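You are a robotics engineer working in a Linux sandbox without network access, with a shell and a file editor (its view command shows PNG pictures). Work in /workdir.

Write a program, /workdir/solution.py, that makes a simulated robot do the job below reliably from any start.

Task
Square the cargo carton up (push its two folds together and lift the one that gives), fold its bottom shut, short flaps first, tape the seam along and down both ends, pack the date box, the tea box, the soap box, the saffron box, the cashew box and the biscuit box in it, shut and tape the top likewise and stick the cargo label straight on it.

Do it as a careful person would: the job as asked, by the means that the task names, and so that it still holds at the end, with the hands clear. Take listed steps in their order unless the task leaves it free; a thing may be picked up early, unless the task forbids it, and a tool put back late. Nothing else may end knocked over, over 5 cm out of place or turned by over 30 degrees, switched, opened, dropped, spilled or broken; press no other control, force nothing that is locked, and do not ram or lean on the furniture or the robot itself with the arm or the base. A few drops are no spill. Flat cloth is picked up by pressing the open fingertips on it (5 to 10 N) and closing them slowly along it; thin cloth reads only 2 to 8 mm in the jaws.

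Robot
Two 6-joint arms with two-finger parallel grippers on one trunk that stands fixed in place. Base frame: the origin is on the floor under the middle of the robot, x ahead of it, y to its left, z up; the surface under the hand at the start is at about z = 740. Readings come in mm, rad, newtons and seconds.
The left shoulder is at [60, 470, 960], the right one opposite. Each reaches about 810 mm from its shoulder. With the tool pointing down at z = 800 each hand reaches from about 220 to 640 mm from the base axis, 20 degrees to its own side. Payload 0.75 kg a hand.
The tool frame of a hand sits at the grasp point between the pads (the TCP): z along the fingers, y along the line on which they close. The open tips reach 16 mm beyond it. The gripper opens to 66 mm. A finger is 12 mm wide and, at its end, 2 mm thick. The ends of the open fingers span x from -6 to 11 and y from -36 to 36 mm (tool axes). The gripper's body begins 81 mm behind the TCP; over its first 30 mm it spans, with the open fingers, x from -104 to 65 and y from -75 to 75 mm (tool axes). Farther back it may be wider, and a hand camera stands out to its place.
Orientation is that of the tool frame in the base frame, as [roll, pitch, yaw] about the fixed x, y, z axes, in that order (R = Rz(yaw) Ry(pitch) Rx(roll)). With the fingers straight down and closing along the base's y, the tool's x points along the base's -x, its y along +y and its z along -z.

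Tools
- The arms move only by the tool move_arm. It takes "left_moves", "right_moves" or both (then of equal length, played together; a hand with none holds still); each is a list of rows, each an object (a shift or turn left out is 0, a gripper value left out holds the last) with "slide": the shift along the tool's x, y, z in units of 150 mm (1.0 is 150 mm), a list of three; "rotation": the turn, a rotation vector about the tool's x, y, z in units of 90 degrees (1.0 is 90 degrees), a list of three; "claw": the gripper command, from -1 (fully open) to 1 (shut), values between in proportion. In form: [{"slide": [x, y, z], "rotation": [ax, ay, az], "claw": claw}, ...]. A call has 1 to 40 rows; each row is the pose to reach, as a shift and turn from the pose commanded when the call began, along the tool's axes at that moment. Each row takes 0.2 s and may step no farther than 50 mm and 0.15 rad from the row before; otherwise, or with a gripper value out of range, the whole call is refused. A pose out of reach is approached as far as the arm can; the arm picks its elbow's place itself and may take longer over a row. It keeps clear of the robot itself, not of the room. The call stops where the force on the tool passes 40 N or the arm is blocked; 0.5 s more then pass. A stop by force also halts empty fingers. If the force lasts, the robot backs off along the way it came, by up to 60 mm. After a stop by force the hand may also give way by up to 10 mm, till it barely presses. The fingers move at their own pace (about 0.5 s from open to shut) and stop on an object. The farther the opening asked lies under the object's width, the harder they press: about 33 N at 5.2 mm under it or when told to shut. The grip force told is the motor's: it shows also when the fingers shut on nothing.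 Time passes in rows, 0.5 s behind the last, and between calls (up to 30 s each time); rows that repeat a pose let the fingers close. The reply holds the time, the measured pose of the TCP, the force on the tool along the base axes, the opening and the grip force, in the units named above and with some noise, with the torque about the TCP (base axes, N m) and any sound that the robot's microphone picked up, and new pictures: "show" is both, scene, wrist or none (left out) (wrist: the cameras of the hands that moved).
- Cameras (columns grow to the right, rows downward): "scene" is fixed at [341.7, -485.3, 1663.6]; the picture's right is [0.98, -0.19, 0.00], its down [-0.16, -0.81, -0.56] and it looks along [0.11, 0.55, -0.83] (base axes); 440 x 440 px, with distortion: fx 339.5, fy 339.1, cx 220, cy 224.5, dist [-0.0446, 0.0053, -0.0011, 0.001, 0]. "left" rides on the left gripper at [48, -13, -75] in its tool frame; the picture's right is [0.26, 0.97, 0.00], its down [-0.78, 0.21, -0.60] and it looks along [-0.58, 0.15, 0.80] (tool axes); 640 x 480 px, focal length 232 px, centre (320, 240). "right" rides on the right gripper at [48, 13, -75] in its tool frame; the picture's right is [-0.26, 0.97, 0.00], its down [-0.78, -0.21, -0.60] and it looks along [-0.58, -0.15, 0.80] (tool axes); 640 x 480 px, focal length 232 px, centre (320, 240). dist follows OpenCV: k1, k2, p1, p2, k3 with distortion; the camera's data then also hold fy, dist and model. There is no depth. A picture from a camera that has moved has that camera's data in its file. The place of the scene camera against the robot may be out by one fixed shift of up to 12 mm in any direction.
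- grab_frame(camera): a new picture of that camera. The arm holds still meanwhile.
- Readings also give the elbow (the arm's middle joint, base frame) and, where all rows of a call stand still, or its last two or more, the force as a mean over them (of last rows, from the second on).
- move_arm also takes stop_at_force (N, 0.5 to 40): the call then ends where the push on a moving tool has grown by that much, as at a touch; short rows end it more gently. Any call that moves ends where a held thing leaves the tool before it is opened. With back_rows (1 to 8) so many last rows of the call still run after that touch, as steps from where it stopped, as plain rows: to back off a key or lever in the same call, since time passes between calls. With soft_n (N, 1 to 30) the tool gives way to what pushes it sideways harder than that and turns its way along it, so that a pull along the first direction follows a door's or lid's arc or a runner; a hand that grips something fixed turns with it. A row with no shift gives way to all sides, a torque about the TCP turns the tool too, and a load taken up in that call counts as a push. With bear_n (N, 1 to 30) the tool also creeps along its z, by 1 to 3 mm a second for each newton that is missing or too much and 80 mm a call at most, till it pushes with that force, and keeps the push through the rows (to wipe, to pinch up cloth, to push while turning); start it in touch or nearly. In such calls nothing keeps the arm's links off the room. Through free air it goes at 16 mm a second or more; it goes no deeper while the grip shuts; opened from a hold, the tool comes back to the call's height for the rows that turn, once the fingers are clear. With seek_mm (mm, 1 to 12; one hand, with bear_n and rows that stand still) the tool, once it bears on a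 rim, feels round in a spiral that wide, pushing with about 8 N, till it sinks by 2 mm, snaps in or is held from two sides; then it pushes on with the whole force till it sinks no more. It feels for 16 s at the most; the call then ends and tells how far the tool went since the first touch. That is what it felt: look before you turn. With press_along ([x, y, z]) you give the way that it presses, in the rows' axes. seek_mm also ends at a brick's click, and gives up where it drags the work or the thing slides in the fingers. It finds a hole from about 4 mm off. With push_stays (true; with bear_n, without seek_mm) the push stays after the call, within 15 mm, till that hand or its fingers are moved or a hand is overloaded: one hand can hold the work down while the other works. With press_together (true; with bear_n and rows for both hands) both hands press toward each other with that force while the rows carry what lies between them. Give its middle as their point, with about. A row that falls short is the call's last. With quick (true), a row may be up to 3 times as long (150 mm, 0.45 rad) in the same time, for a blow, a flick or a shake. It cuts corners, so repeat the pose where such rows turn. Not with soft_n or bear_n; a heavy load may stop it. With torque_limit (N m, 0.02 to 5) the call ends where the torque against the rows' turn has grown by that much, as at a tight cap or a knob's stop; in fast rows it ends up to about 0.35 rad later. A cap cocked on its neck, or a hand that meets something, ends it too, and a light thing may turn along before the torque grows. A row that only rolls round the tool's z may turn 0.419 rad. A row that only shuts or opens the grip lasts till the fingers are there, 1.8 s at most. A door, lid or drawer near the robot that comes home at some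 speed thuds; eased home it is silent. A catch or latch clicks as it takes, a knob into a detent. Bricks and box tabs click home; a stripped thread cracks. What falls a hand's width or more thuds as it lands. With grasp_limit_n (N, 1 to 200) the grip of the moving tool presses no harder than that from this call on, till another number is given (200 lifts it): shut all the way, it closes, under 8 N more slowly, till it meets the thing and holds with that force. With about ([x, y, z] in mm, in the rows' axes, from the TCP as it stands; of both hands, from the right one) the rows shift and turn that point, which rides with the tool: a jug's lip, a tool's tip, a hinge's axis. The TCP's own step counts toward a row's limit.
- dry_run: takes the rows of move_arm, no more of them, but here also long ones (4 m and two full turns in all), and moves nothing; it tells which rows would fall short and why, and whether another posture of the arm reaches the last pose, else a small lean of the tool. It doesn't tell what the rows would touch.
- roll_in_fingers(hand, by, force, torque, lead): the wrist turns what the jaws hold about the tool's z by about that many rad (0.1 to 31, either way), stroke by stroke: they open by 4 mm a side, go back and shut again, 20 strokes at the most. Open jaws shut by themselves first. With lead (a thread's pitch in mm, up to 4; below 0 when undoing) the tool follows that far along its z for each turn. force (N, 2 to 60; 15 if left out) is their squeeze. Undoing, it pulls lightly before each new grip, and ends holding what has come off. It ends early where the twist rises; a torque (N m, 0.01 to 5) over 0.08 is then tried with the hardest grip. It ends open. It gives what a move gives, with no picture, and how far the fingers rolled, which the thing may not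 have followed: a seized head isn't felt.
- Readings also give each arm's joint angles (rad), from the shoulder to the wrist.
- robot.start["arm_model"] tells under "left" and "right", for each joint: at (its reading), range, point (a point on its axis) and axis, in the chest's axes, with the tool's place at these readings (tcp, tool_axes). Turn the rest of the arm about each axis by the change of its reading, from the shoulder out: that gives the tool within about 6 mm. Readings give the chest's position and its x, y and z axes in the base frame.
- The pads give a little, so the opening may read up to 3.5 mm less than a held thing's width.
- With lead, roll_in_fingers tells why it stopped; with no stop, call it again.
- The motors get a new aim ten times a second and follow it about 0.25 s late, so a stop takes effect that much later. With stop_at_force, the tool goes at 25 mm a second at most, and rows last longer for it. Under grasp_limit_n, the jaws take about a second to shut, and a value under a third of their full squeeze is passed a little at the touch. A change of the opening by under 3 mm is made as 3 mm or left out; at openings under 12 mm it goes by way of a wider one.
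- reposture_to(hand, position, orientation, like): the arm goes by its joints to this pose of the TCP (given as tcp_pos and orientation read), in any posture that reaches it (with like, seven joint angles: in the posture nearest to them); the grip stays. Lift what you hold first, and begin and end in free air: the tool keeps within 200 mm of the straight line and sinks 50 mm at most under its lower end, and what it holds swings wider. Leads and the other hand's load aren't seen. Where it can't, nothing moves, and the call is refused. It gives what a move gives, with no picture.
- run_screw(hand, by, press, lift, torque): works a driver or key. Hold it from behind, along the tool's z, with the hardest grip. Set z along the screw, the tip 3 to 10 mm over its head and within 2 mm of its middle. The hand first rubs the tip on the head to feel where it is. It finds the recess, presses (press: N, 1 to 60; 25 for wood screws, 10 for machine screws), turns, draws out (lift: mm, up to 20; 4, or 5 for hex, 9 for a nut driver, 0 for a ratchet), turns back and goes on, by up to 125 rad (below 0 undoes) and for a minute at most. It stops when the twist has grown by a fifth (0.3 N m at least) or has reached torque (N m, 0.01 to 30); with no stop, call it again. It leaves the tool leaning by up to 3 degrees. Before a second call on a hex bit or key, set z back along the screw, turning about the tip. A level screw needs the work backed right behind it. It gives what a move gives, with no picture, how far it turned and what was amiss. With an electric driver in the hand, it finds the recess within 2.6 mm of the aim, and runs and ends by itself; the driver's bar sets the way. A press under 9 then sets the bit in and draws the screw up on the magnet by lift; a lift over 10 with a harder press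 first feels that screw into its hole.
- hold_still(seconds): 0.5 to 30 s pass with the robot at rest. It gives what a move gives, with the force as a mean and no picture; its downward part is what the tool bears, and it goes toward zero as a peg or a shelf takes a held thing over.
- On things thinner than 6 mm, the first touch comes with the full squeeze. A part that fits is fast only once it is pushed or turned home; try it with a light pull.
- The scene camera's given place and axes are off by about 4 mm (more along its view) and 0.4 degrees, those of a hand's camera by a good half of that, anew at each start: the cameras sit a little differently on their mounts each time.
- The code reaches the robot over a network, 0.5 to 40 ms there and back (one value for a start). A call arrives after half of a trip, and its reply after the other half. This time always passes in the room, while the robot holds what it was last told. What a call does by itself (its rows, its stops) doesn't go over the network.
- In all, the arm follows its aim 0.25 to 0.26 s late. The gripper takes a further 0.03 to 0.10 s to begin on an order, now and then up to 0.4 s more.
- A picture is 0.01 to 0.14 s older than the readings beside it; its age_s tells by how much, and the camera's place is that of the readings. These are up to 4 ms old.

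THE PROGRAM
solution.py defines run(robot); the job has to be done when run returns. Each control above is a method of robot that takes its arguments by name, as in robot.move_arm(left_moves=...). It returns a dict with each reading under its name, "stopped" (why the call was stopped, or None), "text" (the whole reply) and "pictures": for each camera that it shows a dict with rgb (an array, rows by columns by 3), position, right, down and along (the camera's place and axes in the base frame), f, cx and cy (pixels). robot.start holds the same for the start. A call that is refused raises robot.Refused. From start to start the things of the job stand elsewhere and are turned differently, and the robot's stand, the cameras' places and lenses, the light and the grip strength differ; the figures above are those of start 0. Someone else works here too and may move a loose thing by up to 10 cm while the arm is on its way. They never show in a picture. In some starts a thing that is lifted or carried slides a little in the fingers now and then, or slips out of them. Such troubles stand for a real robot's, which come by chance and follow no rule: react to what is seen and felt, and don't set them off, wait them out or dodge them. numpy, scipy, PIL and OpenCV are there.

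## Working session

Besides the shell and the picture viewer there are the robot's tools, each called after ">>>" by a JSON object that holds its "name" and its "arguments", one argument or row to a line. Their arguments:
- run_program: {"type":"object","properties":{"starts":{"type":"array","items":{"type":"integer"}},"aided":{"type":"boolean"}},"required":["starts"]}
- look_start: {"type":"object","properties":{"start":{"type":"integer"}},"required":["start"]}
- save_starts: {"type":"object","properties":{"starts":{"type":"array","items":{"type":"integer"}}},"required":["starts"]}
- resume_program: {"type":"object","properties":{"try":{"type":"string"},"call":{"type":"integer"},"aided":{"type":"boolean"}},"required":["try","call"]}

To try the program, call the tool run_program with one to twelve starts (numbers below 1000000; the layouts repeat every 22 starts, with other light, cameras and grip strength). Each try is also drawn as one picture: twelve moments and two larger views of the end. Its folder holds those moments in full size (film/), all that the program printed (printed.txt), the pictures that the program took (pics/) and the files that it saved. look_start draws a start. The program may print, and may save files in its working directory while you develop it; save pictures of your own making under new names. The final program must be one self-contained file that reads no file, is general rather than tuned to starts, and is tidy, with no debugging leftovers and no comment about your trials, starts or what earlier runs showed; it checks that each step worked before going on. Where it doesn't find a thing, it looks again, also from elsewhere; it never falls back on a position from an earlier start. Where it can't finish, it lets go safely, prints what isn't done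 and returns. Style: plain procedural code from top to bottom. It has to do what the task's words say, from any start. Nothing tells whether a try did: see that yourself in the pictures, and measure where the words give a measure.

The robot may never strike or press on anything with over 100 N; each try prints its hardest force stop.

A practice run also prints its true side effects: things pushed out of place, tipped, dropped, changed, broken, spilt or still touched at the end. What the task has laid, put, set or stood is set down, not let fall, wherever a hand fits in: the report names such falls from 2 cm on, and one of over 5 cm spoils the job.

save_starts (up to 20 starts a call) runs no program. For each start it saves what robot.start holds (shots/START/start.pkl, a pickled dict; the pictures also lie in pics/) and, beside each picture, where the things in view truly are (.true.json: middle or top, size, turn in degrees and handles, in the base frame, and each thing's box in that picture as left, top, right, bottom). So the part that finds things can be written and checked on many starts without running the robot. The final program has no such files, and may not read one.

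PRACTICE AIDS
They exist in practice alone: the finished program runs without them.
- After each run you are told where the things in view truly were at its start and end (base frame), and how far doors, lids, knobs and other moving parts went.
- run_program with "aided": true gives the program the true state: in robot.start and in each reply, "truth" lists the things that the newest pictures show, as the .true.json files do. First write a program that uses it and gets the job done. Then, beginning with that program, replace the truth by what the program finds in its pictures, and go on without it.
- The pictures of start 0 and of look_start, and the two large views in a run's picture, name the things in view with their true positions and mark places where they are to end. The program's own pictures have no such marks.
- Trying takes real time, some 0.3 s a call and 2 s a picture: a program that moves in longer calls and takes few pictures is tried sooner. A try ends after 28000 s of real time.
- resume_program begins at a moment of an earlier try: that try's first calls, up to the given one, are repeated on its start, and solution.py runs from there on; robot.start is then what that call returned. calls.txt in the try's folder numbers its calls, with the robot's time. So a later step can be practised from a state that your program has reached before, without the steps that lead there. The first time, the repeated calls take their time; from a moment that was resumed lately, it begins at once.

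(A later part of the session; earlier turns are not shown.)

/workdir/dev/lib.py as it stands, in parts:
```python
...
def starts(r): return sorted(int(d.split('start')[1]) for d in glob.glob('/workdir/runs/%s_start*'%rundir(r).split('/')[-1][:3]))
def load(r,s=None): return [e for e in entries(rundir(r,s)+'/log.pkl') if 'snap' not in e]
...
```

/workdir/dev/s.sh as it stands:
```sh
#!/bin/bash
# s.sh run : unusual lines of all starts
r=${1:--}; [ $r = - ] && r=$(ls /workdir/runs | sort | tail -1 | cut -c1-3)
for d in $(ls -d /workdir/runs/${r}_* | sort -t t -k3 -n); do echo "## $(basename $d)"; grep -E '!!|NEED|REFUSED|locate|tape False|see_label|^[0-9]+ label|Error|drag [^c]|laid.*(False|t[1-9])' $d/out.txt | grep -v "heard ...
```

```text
truly, at the start (base frame, mm): cargo carton middle [370.0, 135.0, 742.0], turned -90.0 degrees; date box middle [316.0, 339.0, 758.0], turned 102.0 degrees; cargo carton inside top [325.0, 135.0, 828.0], turned -90.0 degrees; tea box middle [427.0, 528.0, 760.0], turned 1.0 degrees; soap box middle [300.0, 471.0, 755.0], turned -113.0 degrees; saffron box middle [415.0, 425.0, 751.0], turned -153.0 degrees; cashew box middle [538.0, 314.0, 759.0], turned -122.0 degrees; biscuit box middle [564.0, 505.0, 757.0], turned -43.0 degrees; cargo label middle [270.0, -265.0, 815.0], turned -90.0 degrees; cargo carton back bottom flap middle [276.0, -35.0, 752.0], turned to 0.0 degrees (shut 90.0, open 0.0); cargo carton front bottom flap middle [276.0, 135.0, 742.0], turned to 0.0 degrees (shut 90.0, open 0.0); cargo carton back wall middle [370.0, -35.0, 752.0], turned to 178.0 degrees (shut 90.0, open 0.0); cargo carton left bottom flap middle [280.0, 170.0, 749.0], turned to 0.0 degrees (shut 90.0, open 0.0); cargo carton left wall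 middle [370.0, 170.0, 749.0], turned to 2.0 degrees (shut 90.0, open 0.0); cargo carton back top flap middle [464.0, -35.0, 752.0], turned to 0.0 degrees (shut 90.0, open 0.0); cargo carton front top flap middle [464.0, 135.0, 742.0], turned to 0.0 degrees (shut 90.0, open 0.0)
truly, at the end (base frame, mm): cargo carton middle [445.0, 28.0, 792.0], turned -32.0 degrees; soap box middle [422.0, -110.0, 762.0], turned -29.0 degrees; cashew box middle [418.0, -116.0, 796.0], turned -33.0 degrees; cargo label middle [270.0, -265.0, 815.0], turned -90.0 degrees; cargo carton front top flap middle [427.0, -1.0, 869.0], turned to 52.6 degrees (shut 90.0, open 0.0); cargo carton back top flap middle [373.0, -91.0, 869.0], turned to 52.6 degrees (shut 90.0, open 0.0); cargo carton left top flap middle [333.0, -5.0, 841.0], turned to 87.8 degrees (shut 90.0, open 0.0); cargo carton back wall middle [355.0, -121.0, 792.0], turned to 90.5 degrees (shut 90.0, open 0.0); cargo carton left wall middle [296.0, 17.0, 792.0], turned to 89.5 degrees (shut 90.0, open 0.0); cargo carton left bottom flap middle [333.0, -5.0, 745.0], turned to 89.7 degrees (shut 90.0, open 0.0); label feeder middle [296.0, -265.0, 777.0], turned -90.0 degrees; cargo carton right top flap middle [467.0, -88.0, 841.0], turned to 87.8 degrees (shut 90.0, open 0.0); leaflet middle [729.0, 50.0, 873.0], turned -90.0 degrees; red tape gun middle [521.0, -370.0, 769.0], turned 81.0 degrees
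truly, parts that move: cargo carton back bottom flap turns from 90 (shut) to 0 (open) degrees: 0 at the start, -2.6 to 90.3 on the way, 90 at the end; cargo carton front bottom flap turns from 90 (shut) to 0 (open) degrees: 0 at the start, -1.3 to 90.3 on the way, 90 at the end; cargo carton back wall turns from 90 (shut) to 0 (open) degrees: 178 at the start, 45 to 178 on the way, 90.5 at the end; cargo carton left bottom flap turns from 90 (shut) to 0 (open) degrees: 0 at the start, 0 to 111 on the way, 89.7 at the end; cargo carton left wall turns from 90 (shut) to 0 (open) degrees: 2 at the start, 2 to 107 on the way, 89.5 at the end; cargo carton back top flap turns from 90 (shut) to 0 (open) degrees: 0 at the start, -2 to 90.3 on the way, 52.6 at the end; cargo carton front top flap turns from 90 (shut) to 0 (open) degrees: 0 at the start, 0 to 90.3 on the way, 52.6 at the end; cargo carton left top flap turns from 90 (shut) to 0 (open) degrees: 0 at the start, 0 to 109.4 on the way, 87.8 at the end

start 183: the program ran to its end; ended at 1005 s after 462 calls; force stops 0; side effects: none; picture: runs/109_start183/film.png
truly, at the start (base frame, mm): cargo carton middle [370.0, 135.0, 742.0], turned -90.0 degrees; date box middle [290.0, 411.0, 758.0], turned -66.0 degrees; cargo carton inside top [325.0, 135.0, 828.0], turned -90.0 degrees; tea box middle [267.0, 519.0, 760.0], turned -13.0 degrees; soap box middle [424.0, 399.0, 755.0], turned 39.0 degrees; saffron box middle [404.0, 505.0, 751.0], turned 114.0 degrees; cashew box middle [531.0, 314.0, 759.0], turned 1.0 degrees; biscuit box middle [526.0, 511.0, 757.0], turned 32.0 degrees; cargo label middle [270.0, -265.0, 815.0], turned -90.0 degrees; cargo carton back bottom flap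 middle [276.0, -35.0, 752.0], turned to 0.0 degrees (shut 90.0, open 0.0); cargo carton back wall middle [370.0, -35.0, 752.0], turned to 178.0 degrees (shut 90.0, open 0.0); cargo carton front bottom flap middle [276.0, 135.0, 742.0], turned to 0.0 degrees (shut 90.0, open 0.0); cargo carton left bottom flap middle [280.0, 170.0, 749.0], turned to 0.0 degrees (shut 90.0, open 0.0); cargo carton left wall middle [370.0, 170.0, 749.0], turned to 2.0 degrees (shut 90.0, open 0.0); cargo carton back top flap middle [464.0, -35.0, 752.0], turned to 0.0 degrees (shut 90.0, open 0.0); cargo carton front top flap middle [464.0, 135.0, 742.0], turned to 0.0 degrees (shut 90.0, open 0.0)
truly, at the end (base frame, mm): cargo carton middle [442.0, 37.0, 792.0], turned -32.0 degrees; cashew box middle [416.0, -108.0, 796.0], turned -30.0 degrees; cargo label middle [270.0, -265.0, 815.0], turned -90.0 degrees; cargo carton front top flap middle [424.0, 8.0, 869.0], turned to 52.6 degrees (shut 90.0, open 0.0); cargo carton back top flap middle [369.0, -82.0, 869.0], turned to 52.6 degrees (shut 90.0, open 0.0); cargo carton left top flap middle [330.0, 6.0, 841.0], turned to 87.8 degrees (shut 90.0, open 0.0); cargo carton back wall middle [350.0, -111.0, 792.0], turned to 90.5 degrees (shut 90.0, open 0.0); cargo carton left wall middle [293.0, 28.0, 792.0], turned to 89.5 degrees (shut 90.0, open 0.0); cargo carton left bottom flap middle [330.0, 5.0, 745.0], turned to 89.7 degrees (shut 90.0, open 0.0); cargo carton right top flap middle [463.0, -79.0, 841.0], turned to 87.8 degrees (shut 90.0, open 0.0); label feeder middle [296.0, -265.0, 777.0], turned -90.0 degrees; leaflet middle [729.0, 50.0, 873.0], turned -90.0 degrees; red tape gun middle [523.0, -377.0, 769.0], turned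 81.0 degrees
truly, parts that move: cargo carton back bottom flap turns from 90 (shut) to 0 (open) degrees: 0 at the start, -2.6 to 90.3 on the way, 90 at the end; cargo carton back wall turns from 90 (shut) to 0 (open) degrees: 178 at the start, 45 to 178 on the way, 90.5 at the end; cargo carton front bottom flap turns from 90 (shut) to 0 (open) degrees: 0 at the start, -1.3 to 90.3 on the way, 90 at the end; cargo carton left bottom flap turns from 90 (shut) to 0 (open) degrees: 0 at the start, 0 to 112 on the way, 89.7 at the end; cargo carton left wall turns from 90 (shut) to 0 (open) degrees: 2 at the start, 2 to 110.2 on the way, 89.5 at the end; cargo carton back top flap turns from 90 (shut) to 0 (open) degrees: 0 at the start, -2 to 90.3 on the way, 52.6 at the end; cargo carton front top flap turns from 90 (shut) to 0 (open) degrees: 0 at the start, -0.6 to 90.3 on the way, 52.6 at the end; cargo carton left top flap turns from 90 (shut) to 0 (open) degrees: 0 at the start, 0 to 111.2 on the way, 87.8 at the end

start 184: the program ran to its end; ended at 1025 s after 504 calls; force stops 0; side effects: none; picture: runs/109_start184/film.png
truly, at the start (base frame, mm): cargo carton middle [470.0, 135.0, 742.0], turned -90.0 degrees; date box middle [332.0, 373.0, 758.0], turned -104.0 degrees; cargo carton inside top [425.0, 135.0, 828.0], turned -90.0 degrees; tea box middle [381.0, 504.0, 760.0], turned -41.0 degrees; soap box middle [436.0, 312.0, 755.0], turned -176.0 degrees; saffron box middle [507.0, 466.0, 751.0], turned -133.0 degrees; cashew box middle [668.0, 293.0, 759.0], turned -91.0 degrees; biscuit box middle [719.0, 415.0, 757.0], turned 42.0 degrees; cargo label middle [370.0, -265.0, 815.0], turned -90.0 degrees; cargo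 carton back bottom flap middle [376.0, -35.0, 752.0], turned to 0.0 degrees (shut 90.0, open 0.0); cargo carton front bottom flap middle [376.0, 135.0, 742.0], turned to 0.0 degrees (shut 90.0, open 0.0); cargo carton back wall middle [470.0, -35.0, 752.0], turned to 178.0 degrees (shut 90.0, open 0.0); cargo carton left bottom flap middle [380.0, 170.0, 749.0], turned to 0.0 degrees (shut 90.0, open 0.0); label feeder middle [396.0, -265.0, 777.0], turned -90.0 degrees; cargo carton left wall middle [470.0, 170.0, 749.0], turned to 2.0 degrees (shut 90.0, open 0.0); cargo carton back top flap middle [564.0, -35.0, 752.0], turned to 0.0 degrees (shut 90.0, open 0.0)
truly, at the end (base frame, mm): cargo carton middle [448.0, 30.0, 792.0], turned -34.0 degrees; tea box middle [381.0, 17.0, 767.0], turned -35.0 degrees; cashew box middle [414.0, -107.0, 796.0], turned -30.0 degrees; biscuit box middle [463.0, -31.0, 787.0], turned -35.0 degrees; cargo label middle [370.0, -265.0, 815.0], turned -90.0 degrees; cargo carton front top flap middle [429.0, 1.0, 869.0], turned to 52.7 degrees (shut 90.0, open 0.0); cargo carton back top flap middle [371.0, -87.0, 869.0], turned to 52.6 degrees (shut 90.0, open 0.0); cargo carton left top flap middle [335.0, 2.0, 841.0], turned to 87.8 degrees (shut 90.0, open 0.0); cargo carton back wall middle [352.0, -115.0, 792.0], turned to 90.5 degrees (shut 90.0, open 0.0); cargo carton left wall middle [299.0, 26.0, 792.0], turned to 89.5 degrees (shut 90.0, open 0.0); cargo carton right top flap middle [465.0, -87.0, 841.0], turned to 87.8 degrees (shut 90.0, open 0.0); cargo carton left bottom flap middle [335.0, 2.0, 745.0], turned to 89.7 degrees (shut 90.0, open 0.0); label feeder middle [396.0, -265.0, 777.0], turned -90.0 degrees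; cargo carton right wall middle [501.0, -111.0, 792.0], turned to 89.5 degrees (shut 90.0, open 0.0)
truly, parts that move: cargo carton back bottom flap turns from 90 (shut) to 0 (open) degrees: 0 at the start, -2.6 to 90.3 on the way, 90.1 at the end; cargo carton front bottom flap turns from 90 (shut) to 0 (open) degrees: 0 at the start, -1.4 to 90.3 on the way, 90 at the end; cargo carton back wall turns from 90 (shut) to 0 (open) degrees: 178 at the start, 45 to 178 on the way, 90.5 at the end; cargo carton left bottom flap turns from 90 (shut) to 0 (open) degrees: 0 at the start, 0 to 115.5 on the way, 89.7 at the end; cargo carton left wall turns from 90 (shut) to 0 (open) degrees: 2 at the start, 2 to 112 on the way, 89.5 at the end; cargo carton back top flap turns from 90 (shut) to 0 (open) degrees: 0 at the start, -4.9 to 90.3 on the way, 52.6 at the end; cargo carton left top flap turns from 90 (shut) to 0 (open) degrees: 0 at the start, 0 to 113 on the way, 87.8 at the end; cargo carton front top flap turns from 90 (shut) to 0 (open) degrees: 0 at the start, -1.4 to 90.3 on the way, 52.7 at the end

start 185: the program ran to its end; ended at 1011 s after 487 calls; force stops 0; side effects: none; picture: runs/109_start185/film.png
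truly, at the start (base frame, mm): cargo carton middle [470.0, 135.0, 742.0], turned -90.0 degrees; date box middle [371.0, 329.0, 758.0], turned -19.0 degrees; cargo carton inside top [425.0, 135.0, 828.0], turned -90.0 degrees; tea box middle [377.0, 463.0, 760.0], turned 9.0 degrees; soap box middle [562.0, 521.0, 755.0], turned 177.0 degrees; saffron box middle [665.0, 215.0, 751.0], turned 65.0 degrees; cashew box middle [525.0, 334.0, 759.0], turned -3.0 degrees; biscuit box middle [581.0, 437.0, 757.0], turned 15.0 degrees; cargo label middle [370.0, -265.0, 815.0], turned -90.0 degrees; cargo carton back bottom flap middle [376.0, -35.0, 752.0], turned to 0.0 degrees (shut 90.0, open 0.0); cargo carton front bottom flap middle [376.0, 135.0, 742.0], turned to 0.0 degrees (shut 90.0, open 0.0); cargo carton right bottom flap middle [380.0, -70.0, 745.0], turned to -0.0 degrees (shut 90.0, open 0.0); cargo carton left bottom flap middle [380.0, 170.0, 749.0], turned to 0.0 degrees (shut 90.0, open 0.0); cargo carton back wall middle [470.0, -35.0, 752.0], turned to 178.0 degrees (shut 90.0, open 0.0); cargo carton right wall middle [470.0, -70.0, 745.0], turned to 2.0 degrees (shut 90.0, open 0.0); cargo carton left wall middle [470.0, 170.0, 749.0], turned to 2.0 degrees (shut 90.0, open 0.0)
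truly, at the end (base frame, mm): cargo carton middle [447.0, 29.0, 792.0], turned -33.0 degrees; tea box middle [383.0, 12.0, 767.0], turned -34.0 degrees; cashew box middle [417.0, -115.0, 796.0], turned -30.0 degrees; biscuit box middle [471.0, -39.0, 787.0], turned -33.0 degrees; cargo label middle [370.0, -265.0, 815.0], turned -90.0 degrees; cargo carton front top flap middle [428.0, 0.0, 869.0], turned to 52.7 degrees (shut 90.0, open 0.0); cargo carton back top flap middle [372.0, -89.0, 869.0], turned to 52.6 degrees (shut 90.0, open 0.0); cargo carton left top flap middle [334.0, -1.0, 841.0], turned to 87.8 degrees (shut 90.0, open 0.0); cargo carton back wall middle [353.0, -117.0, 792.0], turned to 90.5 degrees (shut 90.0, open 0.0); cargo carton left wall middle [298.0, 23.0, 792.0], turned to 89.5 degrees (shut 90.0, open 0.0); cargo carton left bottom flap middle [334.0, -1.0, 745.0], turned to 89.7 degrees (shut 90.0, open 0.0); cargo carton right top flap middle [466.0, -88.0, 841.0], turned to 87.8 degrees (shut 90.0, open 0.0); label feeder middle [396.0, -265.0, 777.0], turned -90.0 degrees; cargo carton right wall middle [502.0, -111.0, 792.0], turned to 89.5 degrees (shut 90.0, open 0.0)
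truly, parts that move: cargo carton back bottom flap turns from 90 (shut) to 0 (open) degrees: 0 at the start, -2.6 to 90.3 on the way, 90 at the end; cargo carton front bottom flap turns from 90 (shut) to 0 (open) degrees: 0 at the start, -1.5 to 90.3 on the way, 90 at the end; cargo carton right bottom flap turns from 90 (shut) to 0 (open) degrees: -0 at the start, -0 to 111.2 on the way, 89.7 at the end; cargo carton left bottom flap turns from 90 (shut) to 0 (open) degrees: 0 at the start, 0 to 111.4 on the way, 89.7 at the end; cargo carton back wall turns from 90 (shut) to 0 (open) degrees: 178 at the start, 45 to 178 on the way, 90.5 at the end; cargo carton right wall turns from 90 (shut) to 0 (open) degrees: 2 at the start, 2 to 135 on the way, 89.5 at the end; cargo carton left wall turns from 90 (shut) to 0 (open) degrees: 2 at the start, 2 to 135 on the way, 89.5 at the end; cargo carton left top flap turns from 90 (shut) to 0 (open) degrees: 0 at the start, 0 to 114.7 on the way, 87.8 at the end

start 186: the program ran to its end; ended at 1047 s after 487 calls; force stops 0; side effects: none; picture: runs/109_start186/film.png
truly, at the start (base frame, mm): cargo carton middle [464.0, 135.0, 742.0], turned -81.0 degrees; date box middle [304.0, 358.0, 758.0], turned 167.0 degrees; cargo carton inside top [420.0, 127.0, 828.0], turned -81.0 degrees; tea box middle [302.0, 529.0, 760.0], turned 18.0 degrees; soap box middle [516.0, 559.0, 755.0], turned 137.0 degrees; saffron box middle [488.0, 324.0, 751.0], turned -160.0 degrees; cashew box middle [672.0, 368.0, 759.0], turned -86.0 degrees; biscuit box middle [462.0, 410.0, 757.0], turned -14.0 degrees; cargo label middle [356.0, -259.0, 815.0], turned -108.0 degrees; cargo carton back bottom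 flap middle [400.0, -48.0, 752.0], turned to 0.0 degrees (shut 90.0, open 0.0); cargo carton front bottom flap middle [372.0, 119.0, 742.0], turned to 0.0 degrees (shut 90.0, open 0.0); cargo carton left bottom flap middle [370.0, 155.0, 749.0], turned to 0.0 degrees (shut 90.0, open 0.0); cargo carton back wall middle [492.0, -33.0, 752.0], turned to 178.0 degrees (shut 90.0, open 0.0); cargo carton left wall middle [459.0, 169.0, 749.0], turned to 2.0 degrees (shut 90.0, open 0.0); label feeder middle [381.0, -267.0, 777.0], turned -108.0 degrees; cargo carton back top flap middle [585.0, -17.0, 752.0], turned to 0.0 degrees (shut 90.0, open 0.0)
truly, at the end (base frame, mm): cargo carton middle [448.0, 36.0, 792.0], turned -31.0 degrees; soap box middle [423.0, -108.0, 773.0], turned -27.0 degrees; biscuit box middle [331.0, -57.0, 801.0], turned -33.0 degrees; cargo label middle [356.0, -259.0, 815.0], turned -108.0 degrees; cargo carton front top flap middle [430.0, 7.0, 869.0], turned to 52.4 degrees (shut 90.0, open 0.0); cargo carton back top flap middle [377.0, -84.0, 869.0], turned to 52.7 degrees (shut 90.0, open 0.0); cargo carton left top flap middle [336.0, 2.0, 841.0], turned to 87.8 degrees (shut 90.0, open 0.0); cargo carton back wall middle [359.0, -113.0, 792.0], turned to 90.5 degrees (shut 90.0, open 0.0); cargo carton left wall middle [299.0, 24.0, 792.0], turned to 89.5 degrees (shut 90.0, open 0.0); cargo carton left bottom flap middle [336.0, 2.0, 745.0], turned to 89.7 degrees (shut 90.0, open 0.0); cargo carton right top flap middle [470.0, -80.0, 841.0], turned to 87.8 degrees (shut 90.0, open 0.0); label feeder middle [381.0, -267.0, 777.0], turned -108.0 degrees; cargo carton right bottom flap middle [470.0, -80.0, 745.0], turned to 89.7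 degrees (shut 90.0, open 0.0); leaflet middle [759.0, 31.0, 873.0], turned -90.0 degrees; red tape gun middle [545.0, -391.0, 769.0], turned 100.0 degrees
truly, parts that move: cargo carton back bottom flap turns from 90 (shut) to 0 (open) degrees: 0 at the start, -2.8 to 90.3 on the way, 90.1 at the end; cargo carton front bottom flap turns from 90 (shut) to 0 (open) degrees: 0 at the start, -1.3 to 90.3 on the way, 90 at the end; cargo carton left bottom flap turns from 90 (shut) to 0 (open) degrees: 0 at the start, 0 to 109.4 on the way, 89.7 at the end; cargo carton back wall turns from 90 (shut) to 0 (open) degrees: 178 at the start, 45 to 178 on the way, 90.5 at the end; cargo carton left wall turns from 90 (shut) to 0 (open) degrees: 2 at the start, 2 to 110.8 on the way, 89.5 at the end; cargo carton back top flap turns from 90 (shut) to 0 (open) degrees: 0 at the start, -2.3 to 90.3 on the way, 52.7 at the end; cargo carton left top flap turns from 90 (shut) to 0 (open) degrees: 0 at the start, 0 to 103.5 on the way, 87.8 at the end; cargo carton front top flap turns from 90 (shut) to 0 (open) degrees: 0 at the start, 0 to 90.3 on the way, 52.4 at the end

start 187: the program ran to its end; ended at 1036 s after 481 calls; force stops 0; side effects: none; picture: runs/109_start187/film.png
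truly, at the start (base frame, mm): cargo carton middle [311.0, 112.0, 742.0], turned -89.0 degrees; date box middle [289.0, 347.0, 758.0], turned -81.0 degrees; cargo carton inside top [266.0, 112.0, 828.0], turned -89.0 degrees; tea box middle [246.0, 534.0, 760.0], turned -135.0 degrees; soap box middle [415.0, 323.0, 755.0], turned -93.0 degrees; saffron box middle [369.0, 468.0, 751.0], turned -90.0 degrees; cashew box middle [502.0, 335.0, 759.0], turned 113.0 degrees; biscuit box middle [506.0, 547.0, 757.0], turned 141.0 degrees; cargo label middle [298.0, -289.0, 815.0], turned -72.0 degrees; cargo carton back wall middle [312.0, -58.0, 752.0], turned to 178.0 degrees (shut 90.0, open 0.0); cargo carton front bottom flap middle [217.0, 111.0, 742.0], turned to 0.0 degrees (shut 90.0, open 0.0); cargo carton left wall middle [310.0, 147.0, 749.0], turned to 2.0 degrees (shut 90.0, open 0.0); cargo carton back bottom flap middle [218.0, -59.0, 752.0], turned to 0.0 degrees (shut 90.0, open 0.0); cargo carton left bottom flap middle [220.0, 147.0, 749.0], turned to 0.0 degrees (shut 90.0, open 0.0); cargo carton front top flap middle [405.0, 113.0, 742.0], turned to 0.0 degrees (shut 90.0, open 0.0); cargo carton back top flap middle [406.0, -57.0, 752.0], turned to 0.0 degrees (shut 90.0, open 0.0)
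truly, at the end (base frame, mm): cargo carton middle [446.0, 31.0, 792.0], turned -32.0 degrees; cashew box middle [423.0, -115.0, 796.0], turned -27.0 degrees; cargo label middle [298.0, -289.0, 815.0], turned -72.0 degrees; cargo carton front top flap middle [428.0, 2.0, 869.0], turned to 52.6 degrees (shut 90.0, open 0.0); cargo carton back top flap middle [374.0, -88.0, 869.0], turned to 52.5 degrees (shut 90.0, open 0.0); cargo carton left top flap middle [334.0, -2.0, 841.0], turned to 87.8 degrees (shut 90.0, open 0.0); cargo carton back wall middle [356.0, -117.0, 792.0], turned to 90.5 degrees (shut 90.0, open 0.0); cargo carton left wall middle [297.0, 21.0, 792.0], turned to 89.5 degrees (shut 90.0, open 0.0); cargo carton left bottom flap middle [334.0, -2.0, 745.0], turned to 89.7 degrees (shut 90.0, open 0.0); cargo carton right top flap middle [468.0, -85.0, 841.0], turned to 87.8 degrees (shut 90.0, open 0.0); label feeder middle [323.0, -281.0, 777.0], turned -72.0 degrees; leaflet middle [732.0, 29.0, 873.0], turned -94.0 degrees; red tape gun middle [612.0, -379.0, 769.0], turned 68.0 degrees
truly, parts that move: cargo carton back wall turns from 90 (shut) to 0 (open) degrees: 178 at the start, 45 to 178 on the way, 90.5 at the end; cargo carton front bottom flap turns from 90 (shut) to 0 (open) degrees: 0 at the start, -1.5 to 90.3 on the way, 90 at the end; cargo carton left wall turns from 90 (shut) to 0 (open) degrees: 2 at the start, 2 to 107 on the way, 89.5 at the end; cargo carton back bottom flap turns from 90 (shut) to 0 (open) degrees: 0 at the start, -2.5 to 90.3 on the way, 90 at the end; cargo carton left bottom flap turns from 90 (shut) to 0 (open) degrees: 0 at the start, 0 to 111.2 on the way, 89.7 at the end; cargo carton front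 top flap turns from 90 (shut) to 0 (open) degrees: 0 at the start, 0 to 90.3 on the way, 52.6 at the end; cargo carton back top flap turns from 90 (shut) to 0 (open) degrees: 0 at the start, -2.1 to 90.3 on the way, 52.5 at the end; cargo carton left top flap turns from 90 (shut) to 0 (open) degrees: 0 at the start, 0 to 110.9 on the way, 87.8 at the end
```

```bash
cd /workdir; cut -c1-190 runs/109_start170/out.txt | sed 's/; the commanded pose is now the measured one//' | awk '$1>=125' | grep -v "locate carton\|heard: snap$" | head -70
```

```text
127 see fold_second_long_flap [399.2 -30.8 876.8] 146 skew 3 [90  0 90 39] moved 2 err [ 2.  -0.6  0.8] -0.1 true wall [87.7] tilt 90 lb93 bb37 rb92 ft4
136 see fold_first_long_flap [397.1 -31.1 876.8] 147 skew 3 [90 91 90 23] moved 2 err [2.7 4.6 0.8] 0.9 true wall [88.1] tilt 90 lb90 fb90 bb20 rb90 ft8
143 see shut_flaps [396.4 -32.5 876.8] 146 skew 2 [88 54 88 56] moved 2 err [1.2 2.7 0.8] -0.2 true wall [87.8] tilt 90 lb89 fb53 bb53 rb89
143 == tape1 324 s
152 gun [-0.1 11.5 -0.  -1.6  0.8  5.8] score 0.67 gap 22 [ 2.1 -1.6 -0.4]
154 !! lay_tape/travel/travel:486 stopped in row 28 (right hand): the held thing left the tool heard: thud
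154 NEED tape_seam/lay_tape/need:2092 the tape gun slipped
163 locate gun lie 4 [ 579.2 -237.8  120.9] off inf err [-7.3  4.9 -1.1] calls 2
170 see tape_holds [396.4 -36.2 876.8] 147 skew 3 [88 56 88 55] moved 4 err [ 2.3 -1.7  0.8] 0.8 true wall [87.8] tilt 90 lb89 fb53 bb53 rb89
179 see tape_holds [395.4 -36.1 876.8] 147 skew 2 [88 51 88 50] moved 1 err [ 2.1 -2.2  0.8] 1.0 true wall [87.8] tilt 90 lb89 fb53 bb53 rb89
181 tape False [0.0, 0.0, 0.0, 0.0, 0.0, 0.02, 0.01, 0.0, 0.0]
181 drag gun [ 579.2 -237.8  120.9] [ 652.1 -194.1  120.9]
184 locate gun lie 4 [ 579.7 -239.3  118.7] off 3 err [-8.7  2.2 -3.3] calls 0
192 locate gun lie 0 [ 648.4 -204.8  167.8] off inf err [-3.2 -0.5  0.8] calls 2
192 drag gun [ 648.4 -204.8  167.8] [ 488.4 -244.8  167.8]
201 locate gun lie 0 [ 495.1 -245.   167.6] off 7 err [-2.6 -1.2 -0.4] calls 0
201 drag gun [ 495.1 -245.   167.6] [ 495.1 -245.   116.6]
210 locate gun lie 0 [ 518.4 -232.2  107.2] off 28 err [-0.8  0.  -0.8] calls 0
219 gun [-0.6  9.1 -0.5 -1.5  0.8  7.5] score 0.62 gap 22 [ 1.8 -1.1  0.4]
222 gun [-0.1  7.5 -0.9  0.3 -0.1 10.8] score 0.56 gap 22 [ 8.3 -0.1  1.3]
225 see lay_tape [359.5 -19.6 876.8] 136 skew 2 [88 56 88 55] moved 39 err [ 1.4 -3.7  0.8] 1.0 true wall [87.8] tilt 90 lb89 fb53 bb53 rb89
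231 see lay_tape [359.6 -19.6 876.8] 135 skew 2 [90 90 89 90] moved 0 err [ 0.4 -2.6  0.8] -0.4 true wall [87.7] tilt 90 lb90 fb90 bb90 rb90
232 roll [-136  -52   82    9] [-128    1  -53] F [-5 -4 -1] rip 
233 roll [-128   -5   72    9] [-119   -5   -1] F [-5  3 -5] riprip 
234 roll [-102   22   78] [-102   -1   23] F [ 0  5 -6]  
235 gun [ 0.   8.1 -1.   1.   0.2 11.5] score 0.65 gap 22 [ 8.1 -0.2 -0. ]
236 roll [-101   14   78    0    9] [-100    3    8] F [ 1 -2  5]  
237 roll [15  8 80  3  9] [18  2  8] F [-3  4  3] ripriprip 
240 gun [ 0.   8.  -0.9  0.8  0.2 11.6] score 0.66 gap 22 [ 8.2 -0.1  0.9]
241 roll [104   6  38   2   8] [106   2   5] F [-6  3  1] riprip 
243 roll [114   7  38   4   7] [122   2   5] F [ 3 -3  3] rip 
244 roll [141 -13  39   2] [150   2 -16] F [ 2 -1 -3]  
245 roll [136 -15  38  -9] [124   0 -23] F [ 8 -2 -3]  SNAP
246 roll [124 -59  38  -9   1] [118   0 -58] F [ 7 -1  1]  
247 roll [164 -74  70] [167   1 -72] F [-4  5 -6]  
248 roll [175 -20  75] [176  -2 -18] F [ 1  0 -4]  
265 see tape_holds [360.5 -16.6 876.8] 136 skew 1 [90 91 89 90] moved 3 err [ 2.2 -2.6  0.8] 0.9 true wall [87.8] tilt 90 lb90 fb90 bb90 rb90
274 see tape_holds [360.4 -16.4 876.8] 136 skew 2 [90 90 90 90] moved 0 err [ 1.5 -1.8  0.8] 0.9 true wall [87.8] tilt 90 lb90 fb90 bb90 rb90
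276 tape False [0.61, 0.91, 0.91, 0.91, 0.0, 0.62, 0.91, 0.91, 0.91, 0.0, 0.0]
285 gun [-0.4  8.8 -1.  -0.8  0.2 10.9] score 0.65 gap 22 [ 5.6 -1.6 -0.8]
287 !! lay_tape/travel/travel:486 stopped in row 26 (right hand): the held thing left the tool heard: thud
287 NEED tape_seam/lay_tape/need:2092 the tape gun slipped
296 locate gun lie 1 [ 496.1 -308.4  114.5] off inf err [-0.6  2.8  0.5] calls 2
303 see tape_holds [360.3 -16.3 876.8] 136 skew 2 [90 91 90 91] moved 0 err [ 1.6 -1.9  0.8] 1.1 true wall [87.8] tilt 90 lb90 fb90 bb90 rb90
312 see tape_holds [360.5 -16.4 876.8] 136 skew 2 [90 90 90 90] moved 0 err [ 1.3 -1.5  0.8] 0.8 true wall [87.8] tilt 90 lb90 fb90 bb90 rb90
314 tape False [0.7, 0.91, 0.91, 0.91, 0.0, 0.7, 0.91, 0.91, 0.91, 0.0, 0.0]
314 drag gun [ 496.1 -308.4  114.5] [ 576.1 -228.4  114.5]
317 locate gun lie 1 [ 487.  -321.6  105.4] off 18 err [1.2 1.8 0.4] calls 0
323 locate gun lie 1 [ 574.6 -235.3  110.6] off 8 err [2.4 1.3 0.6] calls 0
323 drag gun [ 574.6 -235.3  110.6] [ 574.6 -235.3   59.6]
334 locate gun lie 1 [ 571.6 -245.9   59.9] off 11 err [ 2.6  3.1 -0.1] calls 2
334 drag gun [ 571.6 -245.9   59.9] [ 591.6 -185.9   59.9]
357 !! look/travel/travel:486 None right hand out of reach, approached as far as the arm can: row 20 (row 20: the arm can't take that pose from this posture; short by 8.0 mm and 0.052 rad)
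366 locate gun lie 0 [ 615.7 -231.4   68.9] off inf err [2.8 3.4 0.9] calls 10
366 drag gun [ 615.7 -231.4   68.9] [ 575.7 -231.4   68.9]
384 gun [-0.7  8.8 -1.  -1.1 -0.1  9.6] score 0.64 gap 22 [ 6.3 -2.  -0.8]
386 !! lay_tape/travel/travel:486 stopped in row 26 (right hand): the held thing left the tool heard: thud
386 NEED tape_seam/lay_tape/need:2092 the tape gun slipped
395 locate gun lie 1 [ 450.5 -240.2   93.5] off inf err [-0.7  2.3 -0.5] calls 2
402 see tape_holds [339.5   4.2 876.8] 135 skew 3 [90 90 90 91] moved 29 err [-0.7  0.3  0.8] 0.8 true wall [87.8] tilt 90 lb90 fb90 bb90 rb90
411 see tape_holds [340.6   3.4 876.8] 135 skew 2 [90 90 90 90] moved 1 err [ 1.2 -1.4  0.8] 0.8 true wall [87.8] tilt 90 lb90 fb90 bb90 rb90
413 tape False [0.8, 0.91, 0.91, 0.91, 0.0, 0.77, 0.91, 0.91, 0.91, 0.0, 0.0]
413 drag gun [ 450.5 -240.2   93.5] [ 530.5 -340.2   93.5]
422 drag gun [ 530.2 -338.9   93.7] [ 530.2 -338.9   42.7]
431 locate gun lie 1 [ 524.9 -346.2   45. ] off 9 err [ 4.4 -0.9  2. ] calls 0
435 locate gun lie 1 [ 530.1 -345.4   42.9] off 6 err [ 7.2  3.8 -0.1] calls 0
445 !! look/travel/travel:486 None right hand out of reach, approached as far as the arm can: row 20 (row 20: the arm can't take that pose from this posture; short by 11.0 mm and 0.052 rad)
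447 locate gun lie 0 [ 555.3 -403.6   47. ] off inf err [3.9 1.9 1. ] calls 3
456 gun [-0.6  9.1 -1.2 -2.4  0.5  7.6] score 0.64 gap 22 [ 5.  -2.3  0.4]
459 gun [-0.2  8.3 -1.1 -1.8  0.   7.9] score 0.59 gap 22 [ 8.  -0.4  0.4]
```

```bash
cd /workdir; dev/s.sh 109 175 | sed -n '/start177/,/start178/p'; dev/s.sh 109 175 | sed -n '/start179/,/start180/p' | grep -v "locate [dtscb]"
```

```text
## 109_start177
242 !! lay_box/travel/emulate:2193 None heard: thud
244 !! DROP lay_box/travel/emulate:2194 6 8 [408.  247.8 960.2]
246 laid date False [1 1 2 2] [240.   6. -87.] y1 t0
248 locate date lie 0 [412.7 250.4  87.5] off 38 err [0.6 2.7 0.5] calls 2
253 locate date lie 0 [411.5 250.9  87.2] off 1 err [-0.6  3.1  0.2] calls 2
275 !! pack/take_box:1820 stopped in row 4 (left hand): the force on the tool changed by as much as was asked; the commanded pose now lies on the row's line, as far along as t
280 locate tea lie 0 [377.3 533.5 102.5] off 51 err [-2.7  2.8 -0.5] calls 0
289 !! lay_box/travel/emulate:2193 None heard: thud
291 !! DROP lay_box/travel/emulate:2194 8 12 [438.8 322.  949.7]
293 laid tea False [0 0 0 0] [306.  27. -79.] y-23 t90
295 locate tea lie 1 [382.8 313.1  65. ] off inf err [-0.3  2.4  0. ] calls 2
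300 locate tea lie 1 [384.  313.8  62.6] off 3 err [ 1.   3.1 -2.4] calls 2
317 laid tea True [ 0 20  0  0] [ 53. -43. -72.] y1 t90
326 !! lay_box/travel/emulate:2193 None heard: thud
328 !! DROP lay_box/travel/emulate:2194 13 35 [463.8 383.3 892.8]
330 laid soap False [0 0 0 0] [382. -36. -90.] y-32 t0
332 locate soap lie 0 [451.1 386.6  59.8] off 61 err [-3.   2.8  4.8] calls 2
360 !! lay_box/travel/emulate:2193 None heard: thud
362 !! DROP lay_box/travel/emulate:2194 8 13 [512.  300.4 942.3]
364 laid saffron False [ 0  0 -2  0] [296. -92. -56.] y27 t0
391 locate saffron lie 0 [540.4 282.5 204. ] off 104 err [ 32.3 -12.2  90. ] calls 27
391 drag saffron [540.4 282.5 204. ] [580.4 222.5 204. ]
421 locate saffron lie 0 [531.9 282.7 203.7] off 9 err [ 23.8 -12.   89.7] calls 27
455 locate saffron lie 0 [516.5 286.2 197.1] off 90 err [ 10.5   3.5 -89.9] calls 27
455 drag saffron [516.5 286.2 197.1] [576.5 206.2 197.1]
485 locate saffron lie 0 [515.5 286.3 199.3] off 2 err [  9.4   3.5 -87.7] calls 27
488 !! take_box/drag/drag:1112 stopped in row 4 (left hand): the force on the tool passed its limit at 40 N (the readings are from after the stop) heard: crack
494 locate saffron lie 0 [519.4 280.  135.9] off 112 err [-4.7  7.3 -0.1] calls 2
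494 drag saffron [519.4 280.  135.9] [599.4 180.  135.9]
499 locate saffron lie 0 [521.1 278.3 136.2] off 2 err [-2.9  5.6  0.2] calls 2
525 laid saffron True [-1  0 -2 33] [-51. -39. -87.] y-0 t180
528 locate cashew lie 0 [502.8 333.5  18.8] off 24 err [3.8 5.8 2.8] calls 0
537 !! lay_box/travel/emulate:2193 None heard: thud
539 !! DROP lay_box/travel/emulate:2194 2 12 [500.5 314.3 889. ]
541 laid cashew False [0 0 0 0] [299. -74. -86.] y-63 t0
543 locate cashew lie 0 [494.8 308.5  22.8] off 28 err [-2.2  3.8 -0.2] calls 2
567 locate biscuit lie 0 [718.2 371.1  34.1] off 6 err [-1.9  4.3 -2.9] calls 2
## 109_start178
## 109_start179
51 locate gun lie 0 [ 518.5 -333.5   80.2] off inf err [5.3 6.8 0.2] calls 0
143 locate gun lie 0 [ 515.7 -333.3   80.3] off 3 err [2.7 7.  0.3] calls 0
151 !! lay_tape/travel/travel:486 stopped in row 23 (right hand): LEFT heard: thud
151 NEED tape_seam/lay_tape/need:2092 the tape gun slipped
160 locate gun lie 1 [ 502.8 -395.1  147.1] off inf err [-6.6  1.8  0.1] calls 2
178 tape False [0.0, 0.08, 0.0, 0.0, 0.0, 0.3, 0.01, 0.0, 0.0]
178 drag gun [ 502.8 -395.1  147.1] [ 462.8 -355.1  147.1]
183 locate gun lie 1 [ 505.  -393.2  147. ] off 3 err [-4.4  3.7  0. ] calls 2
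192 locate gun lie 1 [ 467.5 -363.5  147. ] off 10 err [-0.9  4.4  0. ] calls 2
192 drag gun [ 467.5 -363.5  147. ] [ 467.5 -363.5   96. ]
197 locate gun lie 1 [ 461.2 -378.7  144.5] off 17 err [-4.3  5.2 -0.5] calls 2
204 locate gun lie 1 [ 430.1 -389.3  115.5] off 49 err [-7.9 20.6 -1.5] calls 0
204 drag gun [ 430.1 -389.3  115.5] [ 462.8 -355.1  115.5]
207 locate gun lie 1 [ 434.6 -404.4  116. ] off 16 err [-2.2  5.8 -1. ] calls 0
213 locate gun lie 1 [ 463.6 -363.9  136.6] off 23 err [-5.7  5.1 -0.4] calls 0
213 drag gun [ 463.6 -363.9  136.6] [ 463.6 -363.9   85.6]
218 locate gun lie 1 [ 463.5 -364.7  137.5] off 1 err [-4.   5.4  0.5] calls 2
225 locate gun lie 1 [ 401.7 -401.9  115.2] off 78 err [-5.8 11.8  0.2] calls 0
225 drag gun [ 401.7 -401.9  115.2] [ 462.8 -355.1  115.2]
228 locate gun lie 1 [ 405.9 -409.7  115.3] off 9 err [-1.5  4.   0.3] calls 0
234 locate gun lie 1 [ 467.6 -355.8  140.8] off 26 err [-5.2  4.7 -0.2] calls 0
234 drag gun [ 467.6 -355.8  140.8] [ 467.6 -355.8   89.8]
239 locate gun lie 1 [ 467.2 -357.2  141.4] off 2 err [-4.5  4.3  0.4] calls 2
246 locate gun lie 1 [ 412.6 -401.5  119.4] off 77 err [-3.   5.7  0.4] calls 0
246 drag gun [ 412.6 -401.5  119.4] [ 512.6 -401.5  119.4]
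249 locate gun lie 1 [ 413.  -399.9  119. ] off 2 err [-3.4  7.   0. ] calls 0
257 locate gun lie 1 [ 514.2 -402.7  119.8] off 2 err [-1.5  4.8 -0.2] calls 2
257 drag gun [ 514.2 -402.7  119.8] [ 514.2 -402.7   68.8]
262 locate gun lie 1 [ 513.2 -401.7  120. ] off 1 err [-2.1  6.   0. ] calls 2
269 locate gun lie 1 [ 516.6 -415.1   68. ] off 13 err [ 1.4  6.9 -1. ] calls 0
269 drag gun [ 516.6 -415.1   68. ] [ 516.6 -415.1   23.4]
272 locate gun lie 1 [ 517.3 -413.7   67.7] off 2 err [ 1.6  8.8 -1.3] calls 0
280 locate gun lie 1 [ 513.6 -423.8   21.8] off 9 err [ 8.   6.2 -1.2] calls 2
294 locate gun lie 0 [ 533.2 -472.8   24.3] off inf err [9.2 2.7 0.3] calls 2
297 locate gun lie 0 [ 531.3 -471.9   24.3] off 2 err [7.3 3.6 0.3] calls 0
305 !! lay_tape/travel/travel:486 stopped in row 14 (right hand): LEFT 
305 NEED tape_seam/lay_tape/need:2092 the tape gun slipped
312 locate gun lie 0 [ 636.4 -447.7  127.9] off 141 err [-3.9  3.9 -0.1] calls 0
330 tape False [0.0, 0.17, 0.0, 0.0, 0.0, 0.08, 0.03, 0.0, 0.0]
330 drag gun [ 636.4 -447.7  127.9] [ 556.4 -447.7  127.9]
339 drag gun [ 555.9 -448.3  128. ] [ 555.9 -448.3   77. ]
342 locate gun lie 0 [ 556.1 -444.   126.9] off 4 err [-4.7  7.9 -1.1] calls 0
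348 locate gun lie 0 [ 575.9 -450.7   70.1] off 21 err [2.4 9.8 0.1] calls 0
351 locate gun lie 0 [ 575.5 -452.9   70.8] off 2 err [3.4 7.3 0.8] calls 0
398 locate gun lie 0 [ 514.9 -334.1   80.3] off 1 err [3.1 5.2 0.3] calls 2
444 !! DROP lay_box/travel/emulate:2194 7 15 [525.2 394.5 927.2]
446 laid date False [0 0 0 0] [396. -92. -65.] y44 t29
529 !! lay_box/travel/emulate:2193 None heard: thud
531 !! DROP lay_box/travel/emulate:2194 12 14 [415.  273.2 978.1]
533 laid tea False [0 0 0 0] [254.  -4. -85.] y9 t0
563 !! lay_box/travel/emulate:2193 None heard: thud
565 !! DROP lay_box/travel/emulate:2194 6 13 [346.6 281.8 908.1]
567 laid soap False [0 0 0 0] [243.  92. -90.] y-51 t0
599 !! DROP lay_box/travel/emulate:2194 15 27 [416.1 416.3 908.5]
601 laid saffron False [-2  0  0  0] [392.   2. -94.] y75 t0
603 drag saffron [421.1 410.6 -17.7] [381.1 450.6 -17.7]
640 !! lay_box/travel/emulate:2193 None heard: thud
642 !! DROP lay_box/travel/emulate:2194 6 14 [512.5 301.  915.5]
644 laid cashew False [0 0 0 0] [284. -98. -86.] y56 t0
## 109_start180
```

```bash
cd /workdir; ls runs | cut -c1-3 | uniq | tr '\n' ' '; echo; grep -H "left the tool" runs/*/out.txt | grep "right hand" | grep -v "emulate" | sed 's/runs\///; s/\/out.txt//; s/the held thing left the tool//; s/; the commanded pose is now the measured one//; s/(right hand)://' | cut -c1-110 | tail -42; cat > /tmp/d.py <<'EOF'
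exec(open('/workdir/dev/lib.py').read())
for r,s in (('109',170),('109',179),('108',158)):
    L=load(r,s)
    for i,e in enumerate(L):
        if e.get('stopped') and 'left the tool' in e['stopped'] and 'right' in e['stopped']:
            k=max(j for j in range(i) if L[j]['right_finger_gap']>40)
            print(r,s,e['n'],'t since open %.1f'%(e['clock']-L[k]['clock']),np.array(e['right_tcp_pos']),np.degrees(e['right_orientation']),'F',e['right_wrist_force'],'grip',L[i-1]['right_finger_force'],L[i-1]['right_finger_gap'],np.array(L[k]['right_tcp_pos']))
EOF
python /tmp/d.py
```

```text
003 004 005 006 007 008 009 010 011 012 013 014 015 016 017 018 019 020 021 022 023 024 025 026 027 028 029 030 031 032 033 034 035 036 037 038 039 040 041 042 043 044 045 046 047 048 049 050 051 052 053 054 055 056 057 058 059 060 061 062 063 064 065 066 067 068 069 070 071 072 073 074 075 076 077 078 079 080 081 082 083 084 085 086 087 088 089 090 091 092 093 094 095 096 097 098 099 100 101 102 103 104 105 106 107 108 109 
053_start18:67  !! stopped in row 17   []
083_start1:156 !! tape_seam/take_gun:1345 stopped in row 5   
085_start1:397 !! tape_seam/lay_tape/travel:461 stopped in row 27   heard: thud
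085_start4:376 !! tape_seam/take_gun:1375 stopped in row 4   
086_start7:150 !! tape_and_drop/tape_seam/take_gun:1388 stopped in row 5   
088_start28:148 !! tape_seam/take_gun:1397 stopped in row 2   
088_start28:430 !! tape_seam/put_gun_down:1415 stopped in row 5   
089_start41:409 !! tape_seam/take_gun:1462 stopped in row 10   
089_start53:167 !! tape_seam/lay_tape/travel:481 stopped in row 13   
090_start53:204 !! tape_seam/take_gun:1481 stopped in row 4   
092_start88:256 !! lay_tape/travel/travel:481 stopped in row 24   heard: thud
097_start104:153 !! lay_tape/travel/travel:481 stopped in row 21   heard: thud
097_start110:180 !! lay_tape/travel/travel:481 stopped in row 21   heard: thud
097_start111:160 !! tape_seam/take_gun:1529 stopped in row 11   
100_start121:435 !! tape_seam/take_gun:1531 stopped in row 6   
100_start128:572 !! tape_seam/lay_tape/travel:481 stopped in row 24   
100_start133:185 !! tape_seam/put_gun_down:1551 stopped in row 5   
104_start141:160 !! tape_seam/lay_tape/travel:481 stopped in row 14   heard: thud
104_start141:264 !! tape_seam/lay_tape/travel:481 stopped in row 21   
104_start141:327 !! tape_seam/lay_tape/travel:481 stopped in row 29   heard: thud
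104_start143:153 !! tape_seam/lay_tape/travel:481 stopped in row 7   
104_start145:437 !! tape_seam/put_gun_down/travel:481 stopped in row 40   
104_start149:152 !! tape_seam/lay_tape/travel:481 stopped in row 11   
105_start110:169 !! tape_seam/take_gun:1533 stopped in row 10   
106_start128:419 !! put_gun_down/travel/travel:481 stopped in row 37   heard: snap
106_start88:229 !! tape_seam/take_gun:1543 stopped in row 5   
108_start158:533 !! tape_seam/put_gun_down/travel:481 stopped in row 18   
109_start170:154 !! lay_tape/travel/travel:486 stopped in row 28   heard: thud
109_start170:287 !! lay_tape/travel/travel:486 stopped in row 26   heard: thud
109_start170:386 !! lay_tape/travel/travel:486 stopped in row 26   heard: thud
109_start179:151 !! lay_tape/travel/travel:486 stopped in row 23   heard: thud
109_start179:305 !! lay_tape/travel/travel:486 stopped in row 14   
109 170 154 t since open 19.6 [ 544.2 -177.5 1139.4] [-174.4   45.4 -129.2] F [-0.5, -0.6, -2.0] grip 26.7 21.8 [ 532.7 -427.4  772.9]
109 170 287 t since open 19.6 [ 521.8 -227.1 1178.5] [-177.1   47.9 -151.7] F [1.1, 0.0, 1.9] grip 27.1 21.8 [ 534.5 -433.1  774.2]
109 170 386 t since open 19.6 [ 531.3 -247.5 1188.1] [ 176.3   49.8 -161.9] F [0.2, -0.4, -0.4] grip 27.5 21.8 [ 547.9 -314.   772.7]
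109 179 151 t since open 18.4 [ 590.7 -289.2 1110.8] [ 165.6   37.2 -167.7] F [-0.3, 0.1, -1.9] grip 28.1 21.7 [ 531.5 -429.2  770.9]
109 179 305 t since open 17.8 [ 556.9 -431.9 1013.8] [137.  -12.5 111.7] F [-0.1, 0.2, 0.2] grip 27.9 21.7 [ 457.6 -538.3  770.8]
108 158 533 t since open 35.9 [ 597.9 -315.9 1059.8] [133.6  -4.1 144. ] F [-1.4, 0.6, 1.2] grip 32.9 21.7 [ 590.8 -433.7  782.9]
```

```bash
cd /workdir; for s in 177 178 179 180 181 182 183 184 185 186 187; do echo -n "$s: "; grep -E "laid |as much as was asked|calls (1[0-9]|2[0-9])$|OOR|out of reach" runs/109_start$s/out.txt | awk '/laid/{ if ($4=="False") printf "%s:%s,z%s ", substr($3,1,3), $NF, $(NF-2); else if ($NF!="t0" && $NF!="t180") printf "[%s %s] ", substr($3,1,3), $NF; next} /asked/{printf "<touch %s> ", $1; next} /calls/{printf "<slow %s %s> ", $1, $3; next} {printf "<oor %s> ",$1}'; echo; done; cat > /tmp/e.py <<'EOF'
exec(open('/workdir/dev/lib.py').read())
for s in starts('109'):
    L=load('109',s)
    for a,b in zip(L,L[1:]):
        if b.get('stopped') and 'asked' in b['stopped']: print(s,b['n'],b['tag'],np.array(b['left_wrist_force'])-a['left_wrist_force'],np.array(b['left_tcp_pos'])-a['left_tcp_pos'])
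print([b['stopped'] for b in load('109',177) if b.get('stopped') and 'asked' in b['stopped']][:1])
EOF
python /tmp/e.py; sed -n 1,75p dev/probes.py | cut -c1-250 | grep -n "laid\|def " | head -30
```

```text
177: dat:t0,z-87.] <touch 275> tea:t90,z-79.] [tea t90] soa:t0,z-90.] saf:t0,z-56.] <slow 391 saffron> <slow 421 saffron> <slow 455 saffron> <slow 485 saffron> cas:t0,z-86.] 
178: dat:t0,z-87.] tea:t0,z-85.] soa:t4,z-2.] saf:t90,z-75.] [saf t90] cas:t0,z-86.] 
179: dat:t29,z-65.] <slow 473 date> <slow 503 date> tea:t0,z-85.] soa:t0,z-90.] saf:t0,z-94.] cas:t0,z-86.] 
180: dat:t13,z-76.] tea:t0,z-85.] soa:t0,z-90.] saf:t0,z-94.] cas:t0,z-86.] 
181: dat:t0,z-87.] tea:t90,z-79.] [tea t90] soa:t0,z-90.] saf:t0,z-94.] cas:t0,z-86.] 
182: dat:t0,z-87.] tea:t0,z-85.] soa:t0,z-90.] saf:t0,z-94.] cas:t0,z-86.] 
183: dat:t0,z-87.] tea:t90,z-79.] [tea t90] soa:t0,z-90.] saf:t0,z-94.] cas:t0,z-86.] 
184: dat:t0,z-87.] tea:t0,z-85.] soa:t0,z-90.] saf:t0,z-94.] cas:t0,z-86.] 
185: dat:t0,z-87.] tea:t0,z-85.] soa:t0,z-90.] saf:t0,z-94.] cas:t0,z-86.] 
186: dat:t0,z-87.] tea:t0,z-85.] soa:t90,z-79.] [soa t90] saf:t0,z-94.] cas:t0,z-86.] 
187: dat:t0,z-87.] tea:t90,z-79.] [tea t90] soa:t0,z-90.] soa:t0,z-90.] soa:t0,z-90.] saf:t0,z-94.] 
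177 275 pack/take_box:1820 [-0.6  0.9  3.7] [  2.3   1.8 -11.7]
["stopped in row 4 (left hand): the force on the tool changed by as much as was asked; the commanded pose now lies on the row's line, as far along as the tool got"]
1:def tr(name): return H['truth'].get(name) if H['n'] - H['fresh'].get(name, -99) < 6 else None
3:def calibrate():
7:def see_carton(*a, **k):
17:def locate(name, *a, **k):
23:def drag(name, goal, *a):
25:def brief(n):
28:def agreement(*a):
31:def see_gun():
35:def roll(*a, **k):
39:def share_of(views, colours, points):
42:def tape_holds():
45:def lay_box(*a):
46:    H['box'] = a[0]; H['laid'] = _lb(*a); return H['laid']
48:def look_inside(bases):
52:        say('laid', n, H['laid'], (100 * (r[n] - old[n])).round().astype(int), t and '%s y%.0f t%.0f' % (((np.array(t['centre']) - H['gauge'] - on_top(0, 0, 0)) @ CARTON['axes']).round(), wrap(t['yaw'] - heading(CARTON['axes']), 180), t['tilt']))
55:def see_label():
58:def check_label():
```

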